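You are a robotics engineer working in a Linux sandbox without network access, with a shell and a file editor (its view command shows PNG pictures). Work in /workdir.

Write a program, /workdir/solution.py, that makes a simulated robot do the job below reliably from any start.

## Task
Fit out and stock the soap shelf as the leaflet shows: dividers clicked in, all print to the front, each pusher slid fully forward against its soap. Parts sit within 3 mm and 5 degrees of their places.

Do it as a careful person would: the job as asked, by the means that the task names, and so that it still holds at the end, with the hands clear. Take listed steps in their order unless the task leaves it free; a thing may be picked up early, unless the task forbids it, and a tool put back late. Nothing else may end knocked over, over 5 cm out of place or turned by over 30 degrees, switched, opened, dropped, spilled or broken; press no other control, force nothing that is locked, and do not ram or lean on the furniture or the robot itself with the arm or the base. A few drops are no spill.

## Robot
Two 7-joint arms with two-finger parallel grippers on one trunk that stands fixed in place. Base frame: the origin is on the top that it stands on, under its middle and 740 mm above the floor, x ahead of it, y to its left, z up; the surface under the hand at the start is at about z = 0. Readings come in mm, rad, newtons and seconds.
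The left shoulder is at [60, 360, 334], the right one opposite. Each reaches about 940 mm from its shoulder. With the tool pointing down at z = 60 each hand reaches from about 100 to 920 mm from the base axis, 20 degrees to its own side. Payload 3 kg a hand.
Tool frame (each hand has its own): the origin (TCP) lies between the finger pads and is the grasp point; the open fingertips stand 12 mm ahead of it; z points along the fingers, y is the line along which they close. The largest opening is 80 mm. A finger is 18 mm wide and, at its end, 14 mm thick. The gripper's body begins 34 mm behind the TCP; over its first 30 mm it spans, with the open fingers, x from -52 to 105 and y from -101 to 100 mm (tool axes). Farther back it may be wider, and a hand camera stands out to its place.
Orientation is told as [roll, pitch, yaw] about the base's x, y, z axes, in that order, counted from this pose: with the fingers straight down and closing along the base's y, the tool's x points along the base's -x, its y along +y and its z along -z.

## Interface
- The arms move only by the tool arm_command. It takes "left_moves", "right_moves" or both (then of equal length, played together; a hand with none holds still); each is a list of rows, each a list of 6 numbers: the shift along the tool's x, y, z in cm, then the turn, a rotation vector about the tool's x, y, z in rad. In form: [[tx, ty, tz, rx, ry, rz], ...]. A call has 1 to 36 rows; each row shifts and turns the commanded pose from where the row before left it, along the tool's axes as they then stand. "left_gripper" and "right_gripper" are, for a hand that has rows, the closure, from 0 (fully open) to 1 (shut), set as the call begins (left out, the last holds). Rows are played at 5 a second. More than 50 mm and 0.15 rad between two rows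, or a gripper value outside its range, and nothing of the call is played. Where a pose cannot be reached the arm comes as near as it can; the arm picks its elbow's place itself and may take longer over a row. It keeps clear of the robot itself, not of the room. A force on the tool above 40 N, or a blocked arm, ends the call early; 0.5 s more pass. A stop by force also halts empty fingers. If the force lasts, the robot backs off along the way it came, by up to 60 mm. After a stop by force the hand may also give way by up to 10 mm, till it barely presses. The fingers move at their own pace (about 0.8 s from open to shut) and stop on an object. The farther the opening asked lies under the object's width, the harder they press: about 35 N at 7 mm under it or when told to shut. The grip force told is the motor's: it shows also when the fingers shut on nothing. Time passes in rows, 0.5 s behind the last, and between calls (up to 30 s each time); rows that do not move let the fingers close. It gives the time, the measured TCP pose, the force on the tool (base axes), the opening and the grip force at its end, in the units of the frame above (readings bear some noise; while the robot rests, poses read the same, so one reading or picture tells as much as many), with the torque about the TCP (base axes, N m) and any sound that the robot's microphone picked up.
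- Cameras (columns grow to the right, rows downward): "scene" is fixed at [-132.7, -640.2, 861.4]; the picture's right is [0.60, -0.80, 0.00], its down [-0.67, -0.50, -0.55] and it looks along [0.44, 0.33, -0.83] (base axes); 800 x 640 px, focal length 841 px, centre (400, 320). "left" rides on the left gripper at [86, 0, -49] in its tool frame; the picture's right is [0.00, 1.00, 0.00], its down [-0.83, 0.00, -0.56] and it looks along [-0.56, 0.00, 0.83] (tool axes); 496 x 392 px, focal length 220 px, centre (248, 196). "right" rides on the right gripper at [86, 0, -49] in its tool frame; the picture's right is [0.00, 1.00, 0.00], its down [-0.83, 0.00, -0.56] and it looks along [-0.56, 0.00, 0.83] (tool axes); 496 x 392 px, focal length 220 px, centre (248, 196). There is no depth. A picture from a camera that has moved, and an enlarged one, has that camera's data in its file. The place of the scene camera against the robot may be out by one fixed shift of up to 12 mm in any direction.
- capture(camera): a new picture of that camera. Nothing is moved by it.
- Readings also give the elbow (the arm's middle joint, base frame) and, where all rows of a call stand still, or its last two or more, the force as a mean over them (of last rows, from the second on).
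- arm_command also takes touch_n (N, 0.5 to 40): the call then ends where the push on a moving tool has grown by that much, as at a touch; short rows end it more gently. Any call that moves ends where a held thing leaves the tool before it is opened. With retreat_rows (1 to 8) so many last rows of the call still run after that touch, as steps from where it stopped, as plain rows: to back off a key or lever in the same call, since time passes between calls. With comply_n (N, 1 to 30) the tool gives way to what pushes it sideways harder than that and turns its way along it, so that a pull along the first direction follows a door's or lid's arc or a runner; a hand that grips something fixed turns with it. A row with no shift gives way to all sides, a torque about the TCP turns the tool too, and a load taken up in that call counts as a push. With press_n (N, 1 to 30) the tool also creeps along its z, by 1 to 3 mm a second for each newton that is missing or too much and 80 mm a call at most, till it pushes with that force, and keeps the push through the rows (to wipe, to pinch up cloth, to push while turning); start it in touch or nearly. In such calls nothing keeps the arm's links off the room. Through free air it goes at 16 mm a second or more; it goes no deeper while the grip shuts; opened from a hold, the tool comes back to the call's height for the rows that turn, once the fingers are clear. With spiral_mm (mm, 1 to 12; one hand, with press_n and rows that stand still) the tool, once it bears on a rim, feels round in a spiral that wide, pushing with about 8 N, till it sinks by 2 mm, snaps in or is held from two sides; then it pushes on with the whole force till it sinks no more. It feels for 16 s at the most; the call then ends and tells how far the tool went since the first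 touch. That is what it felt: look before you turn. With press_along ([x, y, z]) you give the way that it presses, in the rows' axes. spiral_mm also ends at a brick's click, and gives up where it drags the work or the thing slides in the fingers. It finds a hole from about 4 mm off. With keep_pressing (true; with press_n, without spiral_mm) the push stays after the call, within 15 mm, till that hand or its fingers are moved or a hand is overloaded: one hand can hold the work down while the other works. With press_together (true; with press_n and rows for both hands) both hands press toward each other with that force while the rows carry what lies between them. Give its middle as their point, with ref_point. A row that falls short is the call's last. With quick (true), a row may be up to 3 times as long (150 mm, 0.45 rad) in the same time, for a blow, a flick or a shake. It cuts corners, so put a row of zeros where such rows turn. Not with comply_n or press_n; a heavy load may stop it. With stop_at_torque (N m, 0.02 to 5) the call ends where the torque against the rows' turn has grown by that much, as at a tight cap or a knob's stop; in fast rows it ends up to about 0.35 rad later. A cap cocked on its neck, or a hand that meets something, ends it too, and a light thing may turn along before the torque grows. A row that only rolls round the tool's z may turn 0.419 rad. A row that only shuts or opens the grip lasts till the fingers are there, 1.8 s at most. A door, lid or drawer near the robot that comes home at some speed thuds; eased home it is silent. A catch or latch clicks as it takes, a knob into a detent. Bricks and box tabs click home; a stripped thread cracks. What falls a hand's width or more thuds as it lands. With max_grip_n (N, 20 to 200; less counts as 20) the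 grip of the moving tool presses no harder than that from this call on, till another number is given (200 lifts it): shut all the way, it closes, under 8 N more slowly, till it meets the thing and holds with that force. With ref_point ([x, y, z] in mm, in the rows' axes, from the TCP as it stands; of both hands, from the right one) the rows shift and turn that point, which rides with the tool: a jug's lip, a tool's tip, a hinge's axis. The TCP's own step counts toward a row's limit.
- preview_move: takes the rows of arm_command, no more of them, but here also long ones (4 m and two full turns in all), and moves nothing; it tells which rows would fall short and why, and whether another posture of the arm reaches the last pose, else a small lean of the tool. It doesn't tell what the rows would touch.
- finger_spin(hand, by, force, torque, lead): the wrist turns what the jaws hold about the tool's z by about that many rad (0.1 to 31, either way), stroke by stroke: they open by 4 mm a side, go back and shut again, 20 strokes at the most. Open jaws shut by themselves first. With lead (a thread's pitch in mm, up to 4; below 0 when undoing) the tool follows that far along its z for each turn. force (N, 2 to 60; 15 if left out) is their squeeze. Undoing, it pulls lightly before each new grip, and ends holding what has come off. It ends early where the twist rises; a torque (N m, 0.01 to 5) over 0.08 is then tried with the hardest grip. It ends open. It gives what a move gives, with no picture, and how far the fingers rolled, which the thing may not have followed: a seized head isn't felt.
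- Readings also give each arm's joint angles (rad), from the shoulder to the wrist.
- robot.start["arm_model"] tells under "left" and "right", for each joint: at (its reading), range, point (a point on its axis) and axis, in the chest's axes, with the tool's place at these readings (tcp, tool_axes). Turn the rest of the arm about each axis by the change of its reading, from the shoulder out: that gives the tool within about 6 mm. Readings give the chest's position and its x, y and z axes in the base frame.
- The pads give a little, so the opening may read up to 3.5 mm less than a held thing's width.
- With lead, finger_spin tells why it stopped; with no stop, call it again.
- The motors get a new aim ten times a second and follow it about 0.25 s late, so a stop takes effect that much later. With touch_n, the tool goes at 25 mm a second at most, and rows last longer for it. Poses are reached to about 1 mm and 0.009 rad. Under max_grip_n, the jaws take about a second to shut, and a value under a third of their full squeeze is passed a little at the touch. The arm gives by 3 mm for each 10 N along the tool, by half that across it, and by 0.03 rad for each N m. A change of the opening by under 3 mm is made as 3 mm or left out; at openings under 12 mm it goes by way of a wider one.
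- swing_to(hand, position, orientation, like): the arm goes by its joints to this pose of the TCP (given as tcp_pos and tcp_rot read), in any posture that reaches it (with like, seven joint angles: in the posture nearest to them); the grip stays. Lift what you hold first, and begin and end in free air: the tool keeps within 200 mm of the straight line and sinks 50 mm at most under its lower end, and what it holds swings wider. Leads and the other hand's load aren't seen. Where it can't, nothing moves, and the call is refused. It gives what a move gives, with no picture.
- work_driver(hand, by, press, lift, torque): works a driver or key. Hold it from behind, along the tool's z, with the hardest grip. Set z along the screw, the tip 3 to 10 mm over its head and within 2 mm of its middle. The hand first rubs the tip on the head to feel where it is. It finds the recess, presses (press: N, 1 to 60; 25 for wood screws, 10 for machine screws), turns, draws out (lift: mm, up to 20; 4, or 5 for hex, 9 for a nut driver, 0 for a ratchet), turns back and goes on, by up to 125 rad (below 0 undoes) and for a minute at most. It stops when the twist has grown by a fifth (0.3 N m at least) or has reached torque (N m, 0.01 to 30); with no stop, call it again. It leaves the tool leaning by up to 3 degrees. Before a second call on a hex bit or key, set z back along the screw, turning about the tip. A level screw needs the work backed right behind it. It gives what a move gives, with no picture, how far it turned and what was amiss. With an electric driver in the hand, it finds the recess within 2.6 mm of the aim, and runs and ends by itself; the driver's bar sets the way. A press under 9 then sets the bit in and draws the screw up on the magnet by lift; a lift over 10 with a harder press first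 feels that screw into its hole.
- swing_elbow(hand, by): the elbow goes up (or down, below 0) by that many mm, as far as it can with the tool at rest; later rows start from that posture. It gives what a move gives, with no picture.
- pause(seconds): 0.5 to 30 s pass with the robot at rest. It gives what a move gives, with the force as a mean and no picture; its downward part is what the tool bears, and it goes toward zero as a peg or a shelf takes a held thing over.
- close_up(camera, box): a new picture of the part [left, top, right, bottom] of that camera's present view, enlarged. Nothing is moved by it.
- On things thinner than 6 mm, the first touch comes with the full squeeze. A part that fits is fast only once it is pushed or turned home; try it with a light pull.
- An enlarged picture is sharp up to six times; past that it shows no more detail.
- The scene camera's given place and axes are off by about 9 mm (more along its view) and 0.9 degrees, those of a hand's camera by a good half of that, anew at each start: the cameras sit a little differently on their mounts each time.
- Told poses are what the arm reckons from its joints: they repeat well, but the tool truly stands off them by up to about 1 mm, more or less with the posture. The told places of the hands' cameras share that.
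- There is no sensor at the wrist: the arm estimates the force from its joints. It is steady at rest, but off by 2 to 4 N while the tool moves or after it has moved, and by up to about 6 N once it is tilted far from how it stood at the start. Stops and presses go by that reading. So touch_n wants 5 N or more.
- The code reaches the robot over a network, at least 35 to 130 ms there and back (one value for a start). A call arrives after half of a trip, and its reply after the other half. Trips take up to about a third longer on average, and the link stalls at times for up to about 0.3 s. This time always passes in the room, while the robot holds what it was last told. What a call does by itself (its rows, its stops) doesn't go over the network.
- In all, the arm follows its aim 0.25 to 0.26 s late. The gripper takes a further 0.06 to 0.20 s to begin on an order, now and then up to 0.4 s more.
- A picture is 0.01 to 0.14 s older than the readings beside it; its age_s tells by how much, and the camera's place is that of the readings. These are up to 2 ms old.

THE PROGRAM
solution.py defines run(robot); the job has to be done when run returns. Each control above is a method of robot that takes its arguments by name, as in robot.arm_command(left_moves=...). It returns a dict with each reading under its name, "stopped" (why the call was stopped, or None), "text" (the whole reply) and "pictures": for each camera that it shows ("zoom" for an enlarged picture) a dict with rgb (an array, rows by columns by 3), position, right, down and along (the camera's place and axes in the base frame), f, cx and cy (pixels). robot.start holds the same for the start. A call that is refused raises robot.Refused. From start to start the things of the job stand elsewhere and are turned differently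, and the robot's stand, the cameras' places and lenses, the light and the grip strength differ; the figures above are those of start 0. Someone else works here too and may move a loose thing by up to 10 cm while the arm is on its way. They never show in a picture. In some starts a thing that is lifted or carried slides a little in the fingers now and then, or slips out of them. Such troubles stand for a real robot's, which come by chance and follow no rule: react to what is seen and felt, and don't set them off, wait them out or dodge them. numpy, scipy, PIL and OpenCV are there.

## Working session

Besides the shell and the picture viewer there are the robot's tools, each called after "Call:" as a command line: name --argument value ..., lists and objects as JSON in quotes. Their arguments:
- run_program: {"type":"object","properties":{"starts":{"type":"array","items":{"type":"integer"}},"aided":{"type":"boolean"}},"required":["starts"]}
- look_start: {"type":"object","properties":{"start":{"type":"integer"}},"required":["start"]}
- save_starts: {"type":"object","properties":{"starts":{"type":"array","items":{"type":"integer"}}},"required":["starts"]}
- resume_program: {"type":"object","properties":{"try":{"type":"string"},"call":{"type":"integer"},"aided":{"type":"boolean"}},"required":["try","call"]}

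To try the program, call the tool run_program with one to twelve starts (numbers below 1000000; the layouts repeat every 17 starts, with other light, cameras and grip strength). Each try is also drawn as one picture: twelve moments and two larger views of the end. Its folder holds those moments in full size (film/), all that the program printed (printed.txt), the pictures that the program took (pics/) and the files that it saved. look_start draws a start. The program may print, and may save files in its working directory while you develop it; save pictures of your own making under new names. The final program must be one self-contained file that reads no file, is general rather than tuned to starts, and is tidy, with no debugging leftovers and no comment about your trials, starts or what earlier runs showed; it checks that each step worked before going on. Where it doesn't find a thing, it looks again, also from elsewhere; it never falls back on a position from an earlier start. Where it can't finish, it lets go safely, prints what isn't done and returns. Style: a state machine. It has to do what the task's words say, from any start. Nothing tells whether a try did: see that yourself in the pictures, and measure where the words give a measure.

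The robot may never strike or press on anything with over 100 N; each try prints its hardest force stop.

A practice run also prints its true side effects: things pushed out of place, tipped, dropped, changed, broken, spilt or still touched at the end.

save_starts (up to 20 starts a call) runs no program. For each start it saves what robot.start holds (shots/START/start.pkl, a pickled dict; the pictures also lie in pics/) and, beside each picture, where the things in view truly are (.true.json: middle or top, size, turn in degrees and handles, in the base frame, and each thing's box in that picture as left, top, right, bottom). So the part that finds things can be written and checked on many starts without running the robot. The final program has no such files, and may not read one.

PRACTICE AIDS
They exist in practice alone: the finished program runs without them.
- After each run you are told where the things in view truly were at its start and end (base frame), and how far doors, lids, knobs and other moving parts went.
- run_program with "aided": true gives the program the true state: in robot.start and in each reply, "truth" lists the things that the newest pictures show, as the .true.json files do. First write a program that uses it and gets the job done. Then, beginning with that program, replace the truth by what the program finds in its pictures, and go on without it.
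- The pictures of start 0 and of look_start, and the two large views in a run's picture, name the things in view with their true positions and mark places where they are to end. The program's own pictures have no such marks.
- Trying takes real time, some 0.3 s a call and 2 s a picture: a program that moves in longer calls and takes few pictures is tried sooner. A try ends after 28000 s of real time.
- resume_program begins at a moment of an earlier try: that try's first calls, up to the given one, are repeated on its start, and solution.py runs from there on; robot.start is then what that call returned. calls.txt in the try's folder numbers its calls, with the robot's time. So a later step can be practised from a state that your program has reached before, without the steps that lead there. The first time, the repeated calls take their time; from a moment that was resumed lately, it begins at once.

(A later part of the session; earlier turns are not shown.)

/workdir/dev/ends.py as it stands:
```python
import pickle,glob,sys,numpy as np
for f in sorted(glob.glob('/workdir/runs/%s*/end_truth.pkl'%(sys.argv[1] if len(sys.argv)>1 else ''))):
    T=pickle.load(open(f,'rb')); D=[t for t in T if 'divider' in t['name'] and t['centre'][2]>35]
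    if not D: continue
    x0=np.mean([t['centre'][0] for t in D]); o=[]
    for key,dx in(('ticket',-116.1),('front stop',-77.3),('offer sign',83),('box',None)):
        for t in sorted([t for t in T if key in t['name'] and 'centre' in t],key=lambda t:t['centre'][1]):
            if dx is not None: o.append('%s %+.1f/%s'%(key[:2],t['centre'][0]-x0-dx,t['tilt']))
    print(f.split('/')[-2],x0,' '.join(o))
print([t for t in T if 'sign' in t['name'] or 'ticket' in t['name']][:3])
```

Call:
resume_program --try "030_start16" --call 828 --aided true

```text
start 16: the program ran to its end; ended at 2105 s after 777 calls; force stops 0; side effects: none; picture: runs/033_start16/film.png
truly, at the start (base frame, mm): front stop middle [338.0, -241.0, 27.0], turned -96.0 degrees; rose soap ticket middle [259.0, -233.0, 21.0], turned -96.0 degrees; rose soap box middle [307.0, 528.0, 44.0], turned -30.0 degrees; rose soap box middle [122.0, 154.0, 44.0], turned 170.0 degrees; front stop middle [378.0, -245.0, 27.0], turned -96.0 degrees; lemon soap ticket middle [298.0, -237.0, 21.0], turned -96.0 degrees; lemon soap box middle [271.0, 427.0, 44.0], turned 128.0 degrees; lemon soap box middle [232.0, 316.0, 44.0], turned 32.0 degrees; front stop middle [418.0, -249.0, 27.0], turned -96.0 degrees; ocean soap ticket middle [219.0, -229.0, 21.0], turned -96.0 degrees; ocean soap box middle [404.0, 317.0, 44.0], turned -131.0 degrees; ocean soap box middle [530.0, 450.0, 44.0], turned -24.0 degrees; offer sign middle [449.0, 474.0, 82.0], turned -92.0 degrees; divider middle [318.0, -38.0, 30.0], turned -90.0 degrees; divider middle [318.0, -74.0, 30.0], turned -90.0 degrees; divider middle [318.0, -110.0, 30.0], turned -90.0 degrees
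truly, at the end (base frame, mm): front stop middle [272.0, 151.0, 35.0], turned -90.0 degrees; rose soap ticket middle [233.0, 217.0, 29.0], turned -90.0 degrees; rose soap box middle [293.0, 217.0, 60.0], turned -90.0 degrees; rose soap box middle [325.0, 217.0, 60.0], turned -90.0 degrees; front stop middle [271.0, 217.0, 35.0], turned -90.0 degrees; lemon soap ticket middle [232.0, 150.0, 29.0], turned -90.0 degrees; lemon soap box middle [325.0, 151.0, 60.0], turned -90.0 degrees; lemon soap box middle [293.0, 152.0, 60.0], turned -90.0 degrees; front stop middle [272.0, 84.0, 35.0], turned -90.0 degrees; ocean soap ticket middle [233.0, 84.0, 29.0], turned -90.0 degrees; ocean soap box middle [325.0, 84.0, 60.0], turned -90.0 degrees; ocean soap box middle [293.0, 86.0, 60.0], turned -90.0 degrees; offer sign middle [432.0, 152.0, 90.0], turned -90.0 degrees; divider middle [349.0, 118.0, 38.0], turned -90.0 degrees; divider middle [349.0, 184.0, 38.0], turned -90.0 degrees; divider middle [349.0, 52.0, 38.0], turned -90.0 degrees
The shelf is fitted out and stocked.
```

```bash
cd /workdir && grep -v 'swing\|refused' runs/033_start16/log.txt | cut -c1-170 | grep -v 'lean front\|LEAN front'; python3 dev/ends.py 033 | head -1
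```

```text
== gauge  call 835 t=0 real=0
   fit 198 shelf sup 0.89 n 526 d [-0.16  0.16 -0.53] [ 0.7 -0.4  2.4]
   fit 202 lean ocean ticket sup 0.82 n 192 d [ 0.15 -0.34  0.06] [  0.4 172.5  -2.5]
   LEAN ocean ticket 7.1 true 8
   fit 203 lean rose ticket sup 0.85 n 202 d [0.44 0.86 0.05] [-0.6 69.8 -0.9]
   LEAN rose ticket 3.5 true 4
   fit 204 lean lemon ticket sup 0.71 n 193 d [ 0.27 -0.45  0.15] [  0.2 162.8  -3. ]
   LEAN lemon ticket 6.9 true 8
   fit 205 shelf sup 0.72 n 240 d [-0.61 -0.36 -0.3 ] [-0.1  0.  -2.5]
   fit 206 lean sign sup 0.96 n 436 d [ 0.06 -0.34  0.07] [  0.3 -68.5   1.9]
   LEAN sign -3.6 true 4
== straighten  call 851 t=1172 real=7
   shelf hidden
    glide r [248.7  84.3  64.9] err [ 0.6 -0.4  0. ] [-0.  2. -1.] F [-0.  0.  2.] w 0.0  
    glide r [248.7  84.3  52.9] err [ 0.4 -0.5 -0.1] [-0.  2. -1.] F [ 0. -1.  2.] w 0.0 {'touch_n': 7} 
    glide r [242.7  84.3  53. ] err [ 0.6  1.4 -0.3] [-4. -3.  3.] F [ 0. -0.  0.] w 0.0 {'touch_n': 7} 
   nudged ocean ticket 1.0 [10.33  1.37 40.7 ] [-3.14  0.   -0.16]
    glide r [246.9  84.3  52.9] err [-0.7 -0.1  0.8] [-4. -3.  3.] F [-0. -0. -0.] w 0.0  
    glide r [246.2  84.2 123.7] err [ 0.1 -0.4 -0.1] [ 4. -2.  0.] F [-1. -1. -1.] w 0.0  
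   shelf hidden
    glide r [248.4 216.3  64.9] err [ 0.4  0.2 -0.2] [ 5. -3.  3.] F [-1. -1.  1.] w 0.0  
    glide r [248.4 216.3  52.9] err [-0.6  0.2  0.4] [-2.  2. -7.] F [ 0. -1.  1.] w 0.0 {'touch_n': 7} 
    glide r [242.4 216.3  53. ] err [ 0.2  0.3 -0.1] [-1.  2.  3.] F [ 1. -0.  1.] w 0.0 {'touch_n': 7} 
   nudged rose ticket 1.0 [ 9.99  0.28 40.9 ] [-3.14  0.   -0.16]
    glide r [246.6 216.3  52.9] err [ 0.3 -0.5 -0.3] [ 5. -3.  2.] F [-3.  1.  1.] w 0.0  
    glide r [246.9 215.8 122.6] err [-0.6  0.2 -0.2] [0. 0. 0.] F [-1. -0.  1.] w 0.0  
   shelf hidden
    glide r [248.5 150.3  64.9] err [-0.4 -0.1 -0.5] [-2. -1.  3.] F [ 0. -0.  3.] w 0.0  
    glide r [248.5 150.3  52.9] err [ 0.5  0.4 -0.1] [-0.  4. -4.] F [-0.  1.  1.] w 0.0 {'touch_n': 7} 
    glide r [242.5 150.3  53. ] err [ 0.3  0.2 -0.4] [-0.  4. -4.] F [1. 0. 2.] w 0.0 {'touch_n': 7} 
   nudged lemon ticket 1.0 [10.01  0.18 40.6 ] [-3.14  0.   -0.16]
    glide r [246.7 150.3  52.9] err [ 0.3 -0.   0.8] [ 3. -3.  1.] F [-2. -1.  1.] w 0.0  
    glide r [247.  150.3 123.7] err [-0.2  0.2 -0.3] [0. 0. 0.] F [-1. -1. -1.] w 0.0  
== next_step  call 885 t=1228 real=26
== choose  call 885 t=1228 real=26
  plan sign [432. 151.] sign cost 0.5 [('left', 'Z/X o21 l0 a0', 0, 113), ('left', 'Z/X o21 l0 a0', 0, 113)]
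== approach  call 885 t=1228 real=26
   fit 207 resting sign sup 0.98 n 478 d [-0.96 -0.34  0.18] [-2.8  8.7  3.8]
== grasp  call 893 t=1241 real=30
    glide l [426.  150.5 193. ] err [-0.4  1.   0. ] [ 3.  0. -5.] F [-0. -0.  0.] w 17.1  
   fit 208 resting sign sup 0.91 n 471 d [-1.74 -1.91 -0.01] [ 8.2  9.  -0.8]
    glide l [424.3 148.6 183.9] err [0.3 0.4 0.5] [-5.  4.  6.] F [-1. -0.  0.] w 17.1  
    glide l [424.3 148.6 157.9] err [ 0.3 -0.5 -0.2] [ 4. -2. -2.] F [-0. -1.  0.] w 17.1 {'touch_n': 7} 
   closed 3.2 [ 2.3 -1.4  0.1] [-0.66  1.34 -0.26 -0.01  0.    0.  ]
    glide l [425.2 147.9 188.2] err [-0.9 -0.3 -0.9] [-0. 14.  0.] F [ 0.  1. -3.] w 3.1  
    glide l [425.  147.9 271.3] err [-0.4  0.3  0. ] [ 3.  0. -2.] F [ 0. -1. -2.] w 3.1  
== hold  call 900 t=1252 real=35
== carry  call 901 t=1252 real=35
== insert  call 904 t=1254 real=36
   fit 209 shelf sup 0.82 n 155 d [3.65 0.65 0.38] [-0.   0.4  4.9]
   TRUE sign d [-0.2  2.3  0.5] tilt 0 believed 0.2 
   fit 210 held sign sup 0.75 n 876 d [-0.69  0.64  3.14] [-5.1 13.9  1.6]
    glide l [436.4 150.6 180.5] err [-0.2  0.2 -0.1] [-2. -1. -0.] F [ 0. -0.  1.] w 3.1  
   fit 211 shelf sup 0.93 n 236 d [-3.3  -0.25 -0.29] [0.5 0.  0.1]
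    glide l [433.  150.3 174.8] err [ 0.1 -0.4  0.1] [-3. -0. -0.] F [ 1. -0.  0.] w 3.1 {'touch_n': 10} 
    glide l [433.  150.3 172.8] err [ 0.5  0.3 -0. ] [ 4. -4. -0.] F [-1. -1.  0.] w 3.1 {'touch_n': 10} 
    glide l [433.  150.3 171.3] err [-1.   0.2  0.7] [-3. -0. -1.] F [-0. -0.  0.] w 3.1 {'touch_n': 10} 
    glide l [432.  150.5 151.8] err [ 0.4 -0.1 20.2] [-0.  2.  0.] F [-0.  0.  2.] w 3.1 {'touch_n': 7} stopped in row 3 (left hand): TOUCH
   touched sign (0, 0) [-0.85 -0.25 17.18] 15.0
    glide l [432.4 150.4 165. ] err [ 1.1 -0.1  7. ] [-0.  2.  0.] F [-1.  0.  2.] w 3.1 {'touch_n': 13, 'comply_n': 1} stopped in row 7 (left hand): TOUCH
   complied [-0.03 -0.36 17.18]
    glide l [433.5 150.3 180. ] err [-0.2  0.1  0. ] [0. 0. 0.] F [-0. -0. -1.] w 3.1  
    glide l [433.  151.9 174.8] err [ 0.2 -0.5 -0.8] [-3.  4. -1.] F [-1.  0. -0.] w 3.1 {'touch_n': 10} 
    glide l [433.  151.9 172.8] err [ 0.  -0.5  1.1] [ 2. -9. -1.] F [-1. -0. -0.] w 3.1 {'touch_n': 10} 
    glide l [433.  151.9 171.3] err [0.1 0.5 0.7] [ 3. -0. -1.] F [-2. -0.  2.] w 3.1 {'touch_n': 10} 
    glide l [433.1 152.4 151.8] err [ 0.2 -0.1 20.3] [ 1.  0. -0.] F [ 0. -2. -1.] w 3.1 {'touch_n': 7} stopped in row 3 (left hand): TOUCH
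   touched sign (0, 1.6) [ 0.36  2.64 17.29] 15.0
    glide l [433.3 152.3 165.1] err [0.6 0.9 6.8] [-9.  3.  0.] F [-1.  2. -0.] w 3.1 {'touch_n': 13, 'comply_n': 1} stopped in row 8 (left hand): TOUCH
   complied [ 0.53  2.25 17.08]
    glide l [433.9 153.2 179.9] err [0.5 0.  0.1] [ 0. -1. -0.] F [-1.  2. -2.] w 3.1  
    glide l [433.  148.7 174.8] err [-1.  0. -0.] [ 4. -2. -0.] F [ 1.  1. -0.] w 3.1 {'touch_n': 10} 
    glide l [433.  148.7 172.8] err [ 0.2 -0.2 -0.2] [-3.  2. -1.] F [-0.  1.  0.] w 3.1 {'touch_n': 10} 
    glide l [433.  148.7 171.3] err [ 0.4 -0.3  0.4] [-5.  2. -1.] F [-0.  1.  2.] w 3.1 {'touch_n': 10} 
    glide l [433.4 148.4 151.8] err [ 0.3  0.  19.9] [2. 2. 0.] F [-0.  1.  1.] w 3.1 {'touch_n': 7} stopped in row 3 (left hand): TOUCH
   touched sign (0, -1.6) [ 0.15 -2.26 16.88] 15.0
    glide l [433.7 148.4 164.7] err [ 0.6 -0.3  7.1] [ 2. -4. -1.] F [-1.  1.  1.] w 3.1 {'touch_n': 13, 'comply_n': 1} stopped in row 8 (left hand): TOUCH
   complied [ 1.32 -2.28 16.98]
    glide l [434.3 148.1 179.8] err [ 0.2 -0.1 -0.1] [ 0. -1.  1.] F [-1. -0. -2.] w 3.1  
    glide l [434.6 150.3 174.8] err [-0.5 -0.4  0.1] [-1. -1. -1.] F [-0. -0. -1.] w 3.1 {'touch_n': 10} 
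    glide l [434.6 150.3 172.8] err [ 0.2  0.6 -0.2] [-1. -0. -1.] F [-1. -1. -0.] w 3.1 {'touch_n': 10} 
    glide l [434.6 150.3 171.3] err [0.1 0.4 0.4] [-3. -0. -1.] F [-1. -2.  1.] w 3.1 {'touch_n': 10} 
    glide l [434.7 150.7 151.8] err [ 0.1 -0.7 20. ] [2. 0. 1.] F [-0. -1.  0.] w 3.1 {'touch_n': 7} stopped in row 3 (left hand): TOUCH
   touched sign (1.6, 0) [ 1.84 -0.38 16.98] 15.0
    glide l [434.8 150.  164.8] err [ 1.3 -0.3  7. ] [-0.  7.  8.] F [ 0. -0.  1.] w 3.1 {'touch_n': 13, 'comply_n': 1} stopped in row 8 (left hand): TOUCH
   complied [ 2.12 -0.71 16.99]
    glide l [436.1 149.7 179.8] err [-0.1  0.3 -0.5] [ 0. -1. -0.] F [ 1. -1. -3.] w 3.1  
    glide l [431.4 150.3 174.8] err [ 0.  -0.4  0.2] [-1.  5. -1.] F [ 2. -0. -0.] w 3.1 {'touch_n': 10} 
    glide l [431.4 150.3 172.8] err [0.4 0.3 0.2] [-5. -4. -0.] F [-0. -1. -0.] w 3.1 {'touch_n': 10} 
    glide l [431.4 150.3 171.3] err [-0.3  0.1  0.5] [ 3. -5. -0.] F [-1.  0. -1.] w 3.1 {'touch_n': 10} 
    glide l [431.1 150.4 151.8] err [ 0.1 -0.2 19.9] [ 0. -2. -2.] F [-0.  0. -1.] w 3.1 {'touch_n': 7} stopped in row 3 (left hand): TOUCH
   touched sign (-1.6, 0) [-0.76  0.41 16.88] 15.0
    glide l [431.2 150.2 164.7] err [ 0.5 -0.5  7.1] [ 1. -2. -4.] F [-1.  1.  1.] w 3.1 {'touch_n': 13, 'comply_n': 1} stopped in row 8 (left hand): TOUCH
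   complied [ 0.03  0.05 16.99]
    glide l [431.7 149.7 179.8] err [-0.5 -0.1 -0.5] [ 2. -0.  0.] F [ 1. -0. -2.] w 3.1  
    glide l [433.  153.7 174.8] err [ 0.5 -0.6  0.2] [-2.  3.  3.] F [-1. -2.  0.] w 3.1 {'touch_n': 10} 
    glide l [433.  153.7 172.8] err [-0.2  0.  -0. ] [-6. -2. -6.] F [ 0. -4.  0.] w 3.1 {'touch_n': 10} 
    glide l [433.  153.7 171.3] err [-0.2 -0.2  0.6] [-3.  2.  3.] F [ 0. -2. -0.] w 3.1 {'touch_n': 10} 
    glide l [432.8 153.5 151.8] err [ 0.2 -0.1 20. ] [ 2. -2. -0.] F [-0. -1. -1.] w 3.1 {'touch_n': 7} stopped in row 3 (left hand): TOUCH
   touched sign (0, 3.4) [ 0.06  3.03 16.98] 15.0
    glide l [433.  153.4 164.8] err [1.  0.2 6.9] [-0.  4.  0.] F [-0. -0.  1.] w 3.1 {'touch_n': 13, 'comply_n': 1} stopped in row 8 (left hand): TOUCH
   complied [ 0.49  3.22 16.88]
    glide l [434.  153.6 179.7] err [-0.3  0.1 -0.5] [ 2. -2. -0.] F [ 1. -0. -1.] w 3.1  
    glide l [433.  146.9 174.8] err [ 0.5 -0.3  0.8] [1. 2. 3.] F [ 1.  1. -0.] w 3.1 {'touch_n': 10} 
    glide l [433.  146.9 172.8] err [-0.1  0.1 -0.5] [-3. -2. -2.] F [ 0.  0. -0.] w 3.1 {'touch_n': 10} 
    glide l [433.  146.9 171.3] err [-0.   0.1  0.3] [-1. -2. -2.] F [ 0.  0. -0.] w 3.1 {'touch_n': 10} 
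    glide l [433.  147.  151.8] err [ 0.4 -0.2 19.8] [0. 0. 0.] F [1. 1. 0.] w 3.1 {'touch_n': 7} stopped in row 3 (left hand): TOUCH
   touched sign (0, -3.4) [ 0.7  -3.57 16.78] 15.0
    glide l [433.4 146.8 164.6] err [ 0.5 -0.3  7.2] [2. 2. 0.] F [0. 0. 0.] w 3.1 {'touch_n': 13, 'comply_n': 1} stopped in row 8 (left hand): TOUCH
   complied [ 0.91 -3.59 16.98]
    glide l [433.9 146.5 179.8] err [-0.5  0.  -0.3] [0. 0. 0.] F [-0. -1. -2.] w 3.1  
    glide l [436.4 150.3 174.8] err [ 0.   0.2 -0. ] [ 1. -0. -2.] F [-1. -1. -1.] w 3.1 {'touch_n': 10} 
    glide l [436.4 150.3 172.8] err [ 1.  -0.4 -0.2] [ 1. -0. -2.] F [-0. -0. -0.] w 3.1 {'touch_n': 10} 
    glide l [436.4 150.3 171.3] err [ 0.  -0.   0.6] [ 1. -0.  6.] F [ 1. -0. -0.] w 3.1 {'touch_n': 10} 
    glide l [436.4 150.3 151.8] err [ 0.1  0.  20.1] [0. 0. 0.] F [ 0. -1.  0.] w 3.1 {'touch_n': 7} stopped in row 3 (left hand): TOUCH
   touched sign (3.4, 0) [ 3.53  0.18 17.08] 15.0
    glide l [436.5 150.3 164.9] err [0.5 0.5 7. ] [-4.  2.  0.] F [0. 1. 1.] w 3.1 {'touch_n': 13, 'comply_n': 1} stopped in row 8 (left hand): TOUCH
   complied [ 3.75  0.11 17.08]
    glide l [437.  150.8 179.9] err [-0.2  0.1 -0.4] [0. 0. 0.] F [ 0. -0. -2.] w 3.1  
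    glide l [429.6 150.3 174.8] err [ 0.2 -0.3  0.4] [-1.  2. -2.] F [ 0.  0. -1.] w 3.1 {'touch_n': 10} 
    glide l [429.6 150.3 172.8] err [ 0.2 -0.2 -0. ] [-1.  2. -2.] F [ 0.  0. -0.] w 3.1 {'touch_n': 10} 
    glide l [429.6 150.3 171.3] err [ 0.  -0.1 -0.4] [ 1. -5.  3.] F [ 0.  1. -1.] w 3.1 {'touch_n': 10} 
    glide l [429.6 150.2 151.8] err [-0.1 -0.4  6. ] [-5. -0. -0.] F [ 0. -1.  0.] w 3.1 {'touch_n': 7} stopped in row 10 (left hand): TOUCH
   touched sign (-3.4, 0) [-2.75 -0.98  2.97] 15.0
    glide l [429.5 149.8 151.8] err [ 0.9 -0.1  6. ] [-0.  1.  0.] F [-1. -0.  0.] w 3.1 {'touch_n': 10} stopped in row 4 (left hand): TOUCH
   seated [-2.   -1.09  2.97] stopped in row 4 (left hand): the force 
== release  call 998 t=1360 real=100
    glide l [429.9 149.6 187.8] err [ 0.3  0.2 -0.3] [-0.  2.  0.] F [-0.  0. -2.] w 12.1  
    glide l [429.7 149.6 260.8] err [-0.9 -0.2 -0.2] [-0.  2.  0.] F [ 0. -0. -2.] w 12.1  
   fit 212 review sign sup 0.65 n 472 d [-0.36 -3.88 -0.1 ] [ 51.9 -49.  -66.1]
== next_step  call 1002 t=1365 real=102
== inspect  call 1002 t=1365 real=102
   fit 213 shelf sup 0.86 n 1805 d [ 0.01 -0.29 -0.86] [ 0.  -0.  -4.1]
   fit 214 review rose soap sup 0.97 n 551 d [0.08 0.96 0.06] [ 2.6  2.5 -0.8]
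   fit 215 review lemon soap sup 0.94 n 503 d [ 0.01  2.07 -0.43] [10.2 -2.  10.6]
   fit 216 review ocean soap sup 0.92 n 559 d [ 0.38  1.04 -0.03] [ -3.  -13.7  27. ]
   fit 217 review rose soap sup 0.95 n 555 d [0.   0.59 0.25] [-3.5 -2.5  0.9]
   fit 218 review lemon soap sup 0.93 n 517 d [-0.28  0.27  0.42] [-6.6 16.4  2.9]
   fit 219 review ocean soap sup 0.91 n 561 d [-0.15 -1.11  0.17] [-15.7  10.8  -0.2]
   fit 220 review sign sup 0.86 n 1938 d [-4.73  0.63  2.7 ] [  4.9 -60.3  -0.2]
   fit 221 review front stop sup 0.78 n 322 d [ 1.07  0.86 -0.67] [-6.2 15.4 23.4]
   fit 222 review front stop sup 0.82 n 322 d [2.1  0.1  0.09] [-19.7  26.    6.6]
   fit 223 review front stop sup 0.74 n 348 d [ 0.97 -0.34 -0.68] [ 3.2 14.4 18.5]
   fit 224 review ocean ticket sup 0.85 n 436 d [ 3.26 -0.78  0.06] [22.9  9.6 20.8]
   fit 225 review rose ticket sup 0.88 n 440 d [-1.39  1.   -0.64] [  1.3 -26.4  -4. ]
   fit 226 review lemon ticket sup 0.86 n 403 d [-0.25  1.47 -2.43] [22.7  5.5  3.6]
== gauge  call 1018 t=1387 real=111
   fit 227 shelf sup 0.89 n 527 d [-0.04  0.2  -0.77] [ 0.4 -0.7  1.3]
   fit 231 lean ocean ticket sup 0.81 n 192 d [ 0.23 -0.48  0.15] [  0.5 170.8  -2.4]
   LEAN ocean ticket 7.2 true 8
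   fit 232 lean rose ticket sup 0.84 n 192 d [-0.25  0.6   0.01] [ -0.3 -92.7   2.1]
   LEAN rose ticket -4.1 true 4
   fit 233 lean lemon ticket sup 0.98 n 198 d [-0.49 -0.15  0.06] [ 0.1 -2.6  0.9]
   LEAN lemon ticket -1.0 true 0
   fit 234 shelf sup 0.71 n 246 d [-0.68 -0.82  0.13] [-0.1 -0.  -0.3]
   fit 235 lean sign sup 0.94 n 437 d [-0.08 -0.18  0.1 ] [ -0.2 -69.8   0.5]
   LEAN sign -3.8 true 4
== straighten  call 1034 t=1402 real=117
   shelf hidden
    glide r [248.5  83.6  64.9] err [ 0.3 -0.8  0.4] [-4.  1.  6.] F [0. 0. 3.] w 0.0  
    glide r [248.5  83.6  52.9] err [-1.2  0.9  0. ] [-3. -0. -3.] F [ 1. -2.  1.] w 0.0 {'touch_n': 7} 
    glide r [242.5  83.6  53. ] err [ 0.7 -0.5  0. ] [ 4.  2. -3.] F [ 1. -1.  1.] w 0.0 {'touch_n': 7} 
   nudged ocean ticket 1.0 [10.46 -0.5  41.  ] [-3.14  0.   -0.16]
    glide r [246.7  83.6  52.9] err [-0.3  0.3 -0.1] [ 4.  2. -3.] F [-1. -1.  1.] w 0.0  
    glide r [246.4  83.9 122.8] err [-0.2 -0.2  0.2] [0. 0. 0.] F [-0. -1. -0.] w 0.0  
   fit 236 shelf sup 0.96 n 287 d [-0.43 -0.44 -0.47] [-0.  -0.  -6.9]
    glide r [213.5 216.   61.5] err [-0.2  0.  -0.2] [ 5. -1. -2.] F [-0. -1.  3.] w 0.0  
    glide r [213.5 216.   49.5] err [ 0.1  0.4 -0.1] [-5. -4. -2.] F [-0. -0.  3.] w 0.0 {'touch_n': 7} 
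    glide r [221.4 215.9  49.7] err [-0.8  0.5 -0.4] [-2.  3.  8.] F [-2. -1.  2.] w 0.0 {'touch_n': 7} 
   nudged rose ticket -1.0 [-11.56   0.46  37.78] [-3.13  0.   -0.31]
    glide r [215.8 216.   49.6] err [ 0.8 -0.4  0.4] [ 5.  0. -1.] F [ 1. -1.  0.] w 0.0  
    glide r [216.6 215.6 120. ] err [-1.2 -0.1 -0.3] [0. 0. 0.] F [-0. -2.  0.] w 0.0  
== next_step  call 1058 t=1444 real=131
== choose  call 1058 t=1444 real=131
  plan sign [431. 149.] sign cost 0.5 [('left', 'Z/X o21 l0 a0', 0, 113), ('left', 'Z/X o21 l0 a0', 0, 113)]
== approach  call 1058 t=1444 real=131
   fit 237 resting sign sup 0.96 n 476 d [0.53 2.06 0.11] [-2.6  6.5  9.4]
== grasp  call 1066 t=1458 real=135
    glide l [426.5 151.5 193. ] err [-0.1  0.6  0.8] [ 7.  0. -2.] F [-0. -0. -2.] w 17.1  
   fit 238 resting sign sup 0.91 n 465 d [-3.06 -1.27 -0.14] [ 2.4 17.3 -1.1]
    glide l [423.5 150.2 183.8] err [ 0.5  0.3 -0. ] [-0.  4. -1.] F [0. 0. 0.] w 17.1  
    glide l [423.5 150.2 157.8] err [-0.6 -0.1 -0.5] [-3. -2. -0.] F [ 0. -1. -1.] w 17.1 {'touch_n': 7} 
   closed 3.2 [ 3.5 -1.  -1.3] [-0.14  0.91 -0.06 -0.02 -0.01 -0.  ]
    glide l [423.9 150.1 187.9] err [-1.   0.3 -0.3] [ 2. 16. -1.] F [-0.  0. -3.] w 3.1  
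    glide l [423.7 150.1 271. ] err [-0.2  0.3  0.1] [ 4.  1. -0.] F [-0.  0. -0.] w 3.1  
< truncated lines 185-437 >
...uch_n': 10} 
    glide l [433.1 148.9 151.8] err [ 0.3  0.  20.2] [-1. -1. -0.] F [-0. -1.  1.] w 3.1 {'touch_n': 7} stopped in row 3 (left hand): TOUCH
   touched sign (0, -1.6) [ 0.49 -1.91 17.25] 15.0
    glide l [433.4 148.9 165. ] err [ 1.1 -0.3  7.1] [ 1.  0. -0.] F [-1. -1.  2.] w 3.1 {'touch_n': 13, 'comply_n': 1} stopped in row 7 (left hand): TOUCH
   complied [ 1.58 -2.08 17.35]
    glide l [434.5 148.6 180.1] err [-0.2  0.3 -0.4] [0. 0. 0.] F [-1. -0. -1.] w 3.1  
    glide l [434.5 150.5 174.8] err [ 0.5 -0.3  0.3] [-1.  0.  7.] F [-1. -1.  1.] w 3.1 {'touch_n': 10} 
    glide l [434.5 150.5 172.8] err [-0.4  0.4 -0.4] [-1.  0. -3.] F [ 0. -2.  2.] w 3.1 {'touch_n': 10} 
    glide l [434.5 150.5 171.3] err [-0.3  0.3  0.7] [-3.  0. -3.] F [ 0. -1.  4.] w 3.1 {'touch_n': 10} 
    glide l [434.2 150.8 151.8] err [ 0.4  0.  20.2] [ 2. -0.  0.] F [-0. -1.  2.] w 3.1 {'touch_n': 7} stopped in row 3 (left hand): TOUCH
   touched sign (1.6, 0) [ 1.7   0.13 17.25] 15.0
    glide l [434.6 150.8 165. ] err [ 1.1 -0.5  7.1] [-2.  7.  3.] F [-2. -1.  2.] w 3.1 {'touch_n': 13, 'comply_n': 1} stopped in row 7 (left hand): TOUCH
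   complied [ 1.8  -0.66 17.36]
    glide l [435.7 150.3 180.1] err [ 0.1  0.1 -0.6] [0. 0. 0.] F [-1. -1. -2.] w 3.1  
    glide l [431.3 150.5 174.8] err [-0.2 -0.   0. ] [ 1.  0. -0.] F [0. 0. 0.] w 3.1 {'touch_n': 10} 
    glide l [431.3 150.5 172.8] err [-0.1 -0.1  0.4] [ 1. -2. -0.] F [0. 0. 0.] w 3.1 {'touch_n': 10} 
    glide l [431.3 150.5 171.3] err [-0.1 -0.3  0.3] [ 1. -2. -0.] F [ 0. -0.  2.] w 3.1 {'touch_n': 10} 
    glide l [431.2 150.2 151.8] err [ 0.3 -0.2 19.5] [-2. -0. -0.] F [-0. -1. -1.] w 3.1 {'touch_n': 7} stopped in row 3 (left hand): TOUCH
   touched sign (-1.6, 0) [-1.12 -0.66 16.55] 15.0
    glide l [431.5 150.  164.3] err [-0.3  0.2  0.6] [-10.  12.   9.] F [-1. -2. -0.] w 3.1 {'touch_n': 13, 'comply_n': 1} 
   complied [-3.13 -1.9  10.16]
    glide l [431.2 150.2 172.9] err [ 0.7 -0.6  0.7] [0. 0. 0.] F [-1. -1. -2.] w 3.1  
    glide l [432.9 153.9 174.8] err [ 0.2 -0.2  0.7] [-4.  3. -5.] F [-1. -3. -1.] w 3.1 {'touch_n': 10} 
    glide l [432.9 153.9 172.8] err [-1.1 -0.4 -0.2] [-4.  0.  3.] F [ 0. -3.  1.] w 3.1 {'touch_n': 10} 
    glide l [432.9 153.9 171.3] err [0.4 0.3 0.8] [-8.  1.  4.] F [-1. -4.  2.] w 3.1 {'touch_n': 10} 
    glide l [433.3 154.2 151.8] err [ 0.4 -0.4 20.4] [ 5. -1. -1.] F [-1. -3.  1.] w 3.1 {'touch_n': 7} stopped in row 3 (left hand): TOUCH
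   touched sign (0, 3.4) [ 0.81  2.84 17.44] 15.0
    glide l [433.7 153.8 165.2] err [0.2 0.2 6.9] [0. 0. 0.] F [-1. -1.  0.] w 3.1 {'touch_n': 13, 'comply_n': 1} stopped in row 7 (left hand): TOUCH
   complied [ 1.01  3.04 17.34]
    glide l [433.9 154.  180.1] err [-0.1  0.4 -0.2] [6. 0. 0.] F [-0. -1. -2.] w 3.1  
    glide l [432.9 147.1 174.7] err [ 0.2 -0.6 -0.3] [-4.  4.  4.] F [-0.  0.  0.] w 3.1 {'touch_n': 10} 
    glide l [432.9 147.1 172.7] err [0.4 0.5 0.4] [-1. -3. -4.] F [-0.  1. -1.] w 3.1 {'touch_n': 10} 
    glide l [432.9 147.1 171.2] err [ 0.2 -0.7  0.6] [-1. -3. -2.] F [-0.  0.  2.] w 3.1 {'touch_n': 10} 
    glide l [433.1 146.4 151.8] err [-0.4  0.3 20. ] [-2.  0. -2.] F [-1.  0.  1.] w 3.1 {'touch_n': 7} stopped in row 3 (left hand): TOUCH
   touched sign (0, -3.4) [ 0.21 -4.25 17.05] 15.0
    glide l [432.7 146.7 164.8] err [ 0.9 -0.3  7.1] [3. 3. 9.] F [-1.  1.  2.] w 3.1 {'touch_n': 13, 'comply_n': 1} stopped in row 7 (left hand): TOUCH
   complied [ 0.67 -4.13 17.15]
    glide l [433.6 146.4 179.9] err [-0.2  0.1 -0.1] [0. 0. 0.] F [-1. -0. -2.] w 3.1  
    glide l [436.3 150.5 174.7] err [ 0.  -0.1 -0.1] [0. 0. 5.] F [-2. -1. -1.] w 3.1 {'touch_n': 10} 
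    glide l [436.3 150.5 172.7] err [0.1 0.1 0.1] [-1.  0. -4.] F [-1. -0. -1.] w 3.1 {'touch_n': 10} 
    glide l [436.3 150.5 171.2] err [ 0.2 -0.1  0.5] [-1.  0. -4.] F [-1. -0.  0.] w 3.1 {'touch_n': 10} 
    glide l [436.5 150.4 151.7] err [ 0.6  0.  20.3] [0. 0. 0.] F [-1. -0.  0.] w 3.1 {'touch_n': 7} stopped in row 3 (left hand): TOUCH
   touched sign (3.4, 0) [ 4.2  -0.28 17.25] 15.0
    glide l [437.1 150.4 165. ] err [ 0.2 -0.6  6.9] [ 6. -2.  1.] F [-1. -1. -0.] w 3.1 {'touch_n': 13, 'comply_n': 1} stopped in row 8 (left hand): TOUCH
   complied [ 4.69 -0.03 17.16]
    glide l [437.3 149.8 179.9] err [ 0.  -0.1  0.1] [0. 0. 0.] F [-1. -2. -4.] w 3.1  
    glide l [429.5 150.5 174.8] err [-0.1  0.1 -0.4] [-2.  1. -4.] F [-0. -1. -1.] w 3.1 {'touch_n': 10} 
    glide l [429.5 150.5 172.8] err [ 0.   0.1 -0.2] [1. 0. 3.] F [-1. -1. -1.] w 3.1 {'touch_n': 10} 
    glide l [429.5 150.5 171.3] err [-0.3  0.2  0.2] [1. 0. 3.] F [-0. -2. -1.] w 3.1 {'touch_n': 10} 
    glide l [429.2 150.7 151.8] err [ 0.5 -0.2  6.2] [-10.  -2.  -1.] F [ 0. -4.  0.] w 3.1 {'touch_n': 7} stopped in row 9 (left hand): TOUCH
   touched sign (-3.4, 0) [-2.91 -1.3   3.24] 15.0
    glide l [429.7 150.5 151.8] err [-0.2 -0.5  6.2] [ 5. -3.  0.] F [ 0. -2.  0.] w 3.1 {'touch_n': 10} stopped in row 4 (left hand): TOUCH
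   seated [-2.68 -1.09  3.24] stopped in row 4 (left hand): the force 
== release  call 1446 t=1920 real=371
    glide l [429.4 149.9 188. ] err [ 0.2  0.7 -0.1] [0. 0. 0.] F [-1. -0. -1.] w 12.1  
    glide l [429.3 149.9 261. ] err [-0.7 -0.4  0. ] [0. 0. 0.] F [ 0. -1. -0.] w 12.1  
   fit 298 review sign sup 0.66 n 472 d [-0.07 -2.44 -0.02] [ 31.  -47.7 -64.9]
== next_step  call 1450 t=1926 real=373
== inspect  call 1450 t=1926 real=373
   fit 299 shelf sup 0.92 n 1805 d [ 0.44 -0.27 -0.98] [ 0. -0. -1.]
   fit 300 review rose soap sup 0.95 n 551 d [-0.07  0.57  0.  ] [-3.1 -1.8 -3.2]
   fit 301 review lemon soap sup 0.93 n 503 d [-0.15  1.75 -0.49] [ 5.5 -0.3  8.1]
   fit 302 review ocean soap sup 0.94 n 559 d [-0.12  0.78 -0.39] [-6.6 -1.4 11.9]
   fit 303 review rose soap sup 0.95 n 555 d [-0.13  0.32  0.38] [-5.2 11.5  3.9]
   fit 304 review lemon soap sup 0.94 n 517 d [-0.2   0.12  0.45] [-7.7 13.8 -1.7]
   fit 305 review ocean soap sup 0.90 n 561 d [ 0.36 -0.91  0.12] [-8.8 -6.2 -0. ]
   fit 306 review sign sup 0.84 n 1937 d [-4.62  0.39  2.68] [  3.7 -60.2  -2.2]
   fit 307 review front stop sup 0.88 n 324 d [ 0.56  0.53 -0.51] [-14.9  18.4   4.5]
   fit 308 review front stop sup 0.70 n 322 d [ 3.51 -1.16 -0.9 ] [  5.9  12.  -43.1]
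   fit 309 review front stop sup 0.56 n 348 d [ 4.13  1.25 -0.11] [-15.1  29.9  58.2]
   fit 310 review ocean ticket sup 0.92 n 439 d [-0.62 -0.68 -1.08] [12.5  9.6  4.7]
   fit 311 review rose ticket sup 0.95 n 441 d [ 0.1   1.12 -0.55] [-9.1  6.5 -2.1]
   fit 312 review lemon ticket sup 0.87 n 405 d [-0.51  0.52 -1.53] [36.3  8.6  3.2]
== gauge  call 1466 t=1948 real=382
   fit 313 shelf sup 0.94 n 526 d [-0.08 -0.09 -0.5 ] [ 0.5 -0.6 -0.4]
   fit 317 lean ocean ticket sup 0.93 n 204 d [-0.26 -0.85 -0.05] [ 0.3 -4.   2.9]
   LEAN ocean ticket -0.6 true 0
   fit 318 lean rose ticket sup 0.94 n 204 d [ 0.1   1.19 -0.02] [-0.8 -7.4  1.8]
   LEAN rose ticket -0.1 true 0
   fit 319 lean lemon ticket sup 0.88 n 192 d [-0.41 -0.1  -0.09] [ 0.1 -5.8  2.4]
   LEAN lemon ticket -0.9 true 0
   fit 320 shelf sup 0.74 n 238 d [-0.57 -0.55 -0.32] [-0.  -0.1  0.9]
   fit 321 lean sign sup 0.89 n 438 d [0.12 0.57 0.09] [ -0.3 -68.    1. ]
   LEAN sign -3.6 true 4
== straighten  call 1482 t=1962 real=388
== next_step  call 1482 t=1962 real=388
== choose  call 1482 t=1962 real=388
  plan sign [432. 151.] sign cost 0.1 [('left', 'Z/X o21 l0 a0', 0, 113), ('left', 'Z/X o21 l0 a0', 0, 113)]
== approach  call 1482 t=1962 real=388
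   fit 322 resting sign sup 0.94 n 476 d [-0.89  1.09  0.1 ] [-3.5 11.1  1.3]
== grasp  call 1489 t=1972 real=391
    glide l [426.1 151.7 192.9] err [-0.8 -0.1  0.4] [-5. -0.  3.] F [ 0. -0.  0.] w 17.1  
   fit 323 resting sign sup 0.86 n 457 d [-1.36 -1.91  0.05] [ 4.3 -0.  -0.2]
    glide l [424.8 149.8 183.9] err [0.2 0.4 0.1] [-5. -0.  3.] F [-0. -0.  1.] w 17.1  
    glide l [424.8 149.8 157.9] err [ 0.3 -0.1 -0. ] [ 4. -4. -6.] F [-1. -2. -1.] w 17.1 {'touch_n': 7} 
   closed 3.2 [ 1.2 -1.  -0.8] [-0.03  1.6  -0.56 -0.01  0.    0.  ]
    glide l [426.2 149.8 188.5] err [-0.8 -0.1 -0.8] [ 2. 11. -2.] F [ 0. -0. -2.] w 3.1  
    glide l [426.1 149.8 271.6] err [-0.7 -0.3  0.2] [ 4. -3. -2.] F [-1. -1. -2.] w 3.1  
== hold  call 1496 t=1983 real=395
== carry  call 1497 t=1983 real=396
== insert  call 1499 t=1984 real=396
   fit 324 shelf sup 0.86 n 154 d [3.4  1.02 0.37] [0.3 0.4 5.9]
   TRUE sign d [0.8 1.8 0.4] tilt 0 believed 0.1 
   fit 325 held sign sup 0.76 n 883 d [-0.5   0.64  3.76] [-2.3 12.5  3.6]
    glide l [435.9 151.5 180.1] err [ 0.1  1.1 -0.2] [-1. -3. -7.] F [-1. -2. -0.] w 3.1  
   fit 326 shelf sup 0.96 n 242 d [-3.25 -0.18 -0.23] [ 0.7 -0.  -2.7]
    glide l [432.6 151.  174.6] err [ 0.3 -0.1  0. ] [-1. -4.  4.] F [-0. -2.  0.] w 3.1 {'touch_n': 10} 
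    glide l [432.6 151.  172.6] err [ 0.4 -0.   0.2] [ 3.  1. -3.] F [-0. -2.  1.] w 3.1 {'touch_n': 10} 
    glide l [432.6 151.  171.1] err [-0.4 -0.5  1. ] [ 3.  1. -3.] F [-0. -1.  4.] w 3.1 {'touch_n': 10} 
    glide l [432.2 150.5 151.6] err [-0.1  0.2 20.1] [-0.  2.  0.] F [ 1. -2.  1.] w 3.1 {'touch_n': 7} stopped in row 3 (left hand): TOUCH
   touched sign (0, 0) [-1.    0.14 17.14] 15.0
    glide l [432.1 150.7 164.7] err [ 0.1 -0.4  0.4] [-16.   5.   2.] F [-0. -2.  0.] w 3.1 {'touch_n': 13, 'comply_n': 1} 
   complied [-1.63 -2.55 10.55]
    glide l [432.2 150.3 173.1] err [-0.4  0.2  0. ] [0. 0. 0.] F [ 0. -2. -2.] w 3.1  
    glide l [432.6 152.6 174.6] err [0.4 0.1 0.4] [ 1.  2. -1.] F [-1. -2. -2.] w 3.1 {'touch_n': 10} 
    glide l [432.6 152.6 172.6] err [ 0.3 -0.   0.2] [-3. -6. -1.] F [-1. -2. -1.] w 3.1 {'touch_n': 10} 
    glide l [432.6 152.6 171.1] err [-0.3 -0.8  1. ] [-1. -2. -1.] F [ 0. -2.  2.] w 3.1 {'touch_n': 10} 
    glide l [432.3 151.8 151.6] err [ 0.   0.  20.5] [2. 3. 0.] F [-1. -2.  0.] w 3.1 {'touch_n': 7} stopped in row 3 (left hand): TOUCH
   touched sign (0, 1.6) [-0.51  0.95 17.54] 15.0
    glide l [432.3 151.8 165.1] err [ 0.5 -0.1  6.8] [-0.  2. -2.] F [-0. -1.  0.] w 3.1 {'touch_n': 13, 'comply_n': 1} stopped in row 7 (left hand): TOUCH
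   complied [-0.29  0.85 17.34]
    glide l [432.8 151.7 179.9] err [-0.3  0.3  0.1] [ 0. -2.  2.] F [ 0. -1. -2.] w 3.1  
    glide l [432.6 149.4 174.6] err [-0.  -0.9 -0.2] [ 1.  1. -1.] F [ 1.  1. -1.] w 3.1 {'touch_n': 10} 
    glide l [432.6 149.4 172.6] err [0.4 0.4 0.9] [-3. -5. -1.] F [-0.  1. -0.] w 3.1 {'touch_n': 10} 
    glide l [432.6 149.4 171.1] err [0.1 0.2 1. ] [-1. -2. -3.] F [0. 0. 2.] w 3.1 {'touch_n': 10} 
    glide l [432.7 149.6 151.6] err [ 0.2  0.  20.5] [2. 3. 2.] F [-1.  1. -0.] w 3.1 {'touch_n': 7} stopped in row 3 (left hand): TOUCH
   touched sign (0, -1.6) [ 0.08 -1.26 17.54] 15.0
    glide l [432.9 149.6 165.1] err [ 0.6 -0.2  7.1] [ 0. -1. -0.] F [-1.  0.  1.] w 3.1 {'touch_n': 13, 'comply_n': 1} stopped in row 7 (left hand): TOUCH
   complied [ 0.82 -1.46 17.64]
    glide l [433.5 149.4 180.2] err [-0.4  0.3 -0.3] [0. 0. 0.] F [-1. -1. -2.] w 3.1  
    glide l [434.2 151.  174.6] err [ 0.1 -0.1  0.1] [ 1.  0. -1.] F [-0. -1. -0.] w 3.1 {'touch_n': 10} 
    glide l [434.2 151.  172.6] err [-0.  -0.3  0.1] [ 1.  0. -1.] F [-0. -0. -1.] w 3.1 {'touch_n': 10} 
    glide l [434.2 151.  171.1] err [ 0.2 -0.4  1.1] [ 1.  0. -1.] F [-0. -1.  3.] w 3.1 {'touch_n': 10} 
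    glide l [434.4 150.6 151.6] err [ 0.   0.1 20.6] [0. 0. 0.] F [-0. -1.  0.] w 3.1 {'touch_n': 7} stopped in row 3 (left hand): TOUCH
   touched sign (1.6, 0) [ 1.73 -0.17 17.64] 15.0
    glide l [434.4 150.7 165.2] err [0.7 0.1 6.9] [0. 0. 0.] F [-1. -0.  1.] w 3.1 {'touch_n': 13, 'comply_n': 1} stopped in row 8 (left hand): TOUCH
   complied [ 2.43 -0.07 17.54]
    glide l [435.1 150.8 180.1] err [-0.2  0.2 -0.1] [0. 0. 0.] F [-0. -0. -1.] w 3.1  
    glide l [431.  151.  174.6] err [ 0.2 -0.8 -0.1] [ 1.  0. -1.] F [-1. -0.  1.] w 3.1 {'touch_n': 10} 
    glide l [431.  151.  172.6] err [0.2 0.5 0. ] [ 1.  0. -1.] F [-1. -1.  2.] w 3.1 {'touch_n': 10} 
    glide l [431.  151.  171.1] err [0.3 0.2 0.7] [-1.  0. -1.] F [-0. -1.  2.] w 3.1 {'touch_n': 10} 
    glide l [431.3 151.2 151.6] err [-0.1 -1.  18.6] [-1.  1.  0.] F [-2. -1.  0.] w 3.1 {'touch_n': 7} stopped in row 4 (left hand): TOUCH
   touched sign (-1.6, 0) [-1.62 -1.07 15.64] 15.0
    glide l [431.2 150.2 163.2] err [0.2 1.2 0.2] [-9.  4. -1.] F [-2. -2.  1.] w 3.1 {'touch_n': 13, 'comply_n': 1} 
   complied [-1.99 -1.16  8.84]
    glide l [431.4 151.4 151.6] err [ 0.5 -0.6  6.5] [5. 0. 0.] F [-0. -0.  1.] w 3.1 {'touch_n': 10} stopped in row 7 (left hand): TOUCH
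   seated [-1.49 -1.05  3.54] stopped in row 7 (left hand): the force 
== release  call 1572 t=2059 real=438
    glide l [431.7 150.8 188.1] err [ 0.   0.  -0.2] [0. 0. 0.] F [-0. -0. -1.] w 12.1  
    glide l [431.6 150.8 261.1] err [-0.1 -0.5 -0.1] [0. 0. 0.] F [-1. -2. -2.] w 12.1  
   fit 327 review sign sup 0.97 n 478 d [ 0.2  -1.99  0.23] [33.4 -0.1 -0.1]
== next_step  call 1576 t=2064 real=441
== inspect  call 1576 t=2064 real=441
   fit 328 shelf sup 0.89 n 1803 d [ 0.42 -0.5  -1.12] [-0.  -0.  -4.4]
   fit 329 review rose soap sup 0.96 n 551 d [-0.12  0.88 -0.18] [-2.1 -6.2  3.1]
   fit 330 review lemon soap sup 0.91 n 503 d [-0.14  1.45 -0.47] [-2.3 -1.9  4.2]
   fit 331 review ocean soap sup 0.88 n 559 d [-0.17  0.95 -0.66] [-6.1  0.3 12.6]
   fit 332 review rose soap sup 0.91 n 555 d [0.47 0.89 0.16] [-1.7  0.1  1.1]
   fit 333 review lemon soap sup 0.89 n 518 d [-0.3   0.11  0.2 ] [-12.2  18.1   1. ]
   fit 334 review ocean soap sup 0.87 n 561 d [-0.16 -0.99 -0.05] [-14.7  12.7  -1.1]
   fit 335 review sign sup 0.83 n 1939 d [0.6  0.87 2.27] [-1.1  2.   2. ]
   fit 336 review front stop sup 0.84 n 322 d [ 0.84  0.67 -0.36] [-8.1  7.6 23.9]
   fit 337 review front stop sup 0.91 n 322 d [ 0.67  0.92 -0.49] [-13.4 -24.1 -32.5]
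   fit 338 review front stop sup 0.90 n 348 d [ 1.17  0.59 -1.02] [-7.2 12.8  1.6]
   fit 339 review ocean ticket sup 0.95 n 440 d [-0.58 -0.23 -0.88] [29.5  6.6  5.2]
   fit 340 review rose ticket sup 0.96 n 442 d [-0.09  1.41 -1.76] [13.5 17.4  1.5]
   fit 341 review lemon ticket sup 0.91 n 406 d [-0.57  0.9  -1.04] [44.7  0.5  6.4]
== gauge  call 1592 t=2086 real=449
   fit 342 shelf sup 0.94 n 527 d [-0.29  0.4  -0.69] [ 0.6 -0.7  1. ]
   fit 346 lean ocean ticket sup 0.88 n 185 d [-0.33 -1.27  0.05] [  0.5 -11.8   3. ]
   LEAN ocean ticket -1.0 true 0
   fit 347 lean rose ticket sup 1.00 n 190 d [ 0.01 -0.02  0.07] [-0.  -7.4 -0.7]
   LEAN rose ticket -0.3 true 0
   fit 348 lean lemon ticket sup 0.88 n 174 d [-0.41 -0.41 -0.03] [  0.1 -13.2   0.1]
   LEAN lemon ticket -1.2 true 0
   fit 349 shelf sup 0.93 n 238 d [-0.1  -0.92  0.04] [-0.1  0.2  1. ]
   fit 350 lean sign sup 0.91 n 437 d [0.78 0.01 0.05] [ 0.  -1.4  1.2]
   LEAN sign 0.2 true 0
== finish  call 1608 t=2100 real=456
PRINT The shelf is fitted out and stocked.
VERDICT ['divider ?']
033_start16 349.0 ti +0.1/0 ti -0.9/0 ti +0.1/0 fr +0.3/0 fr +0.3/0 fr -0.7/0 of +0.0/0
```

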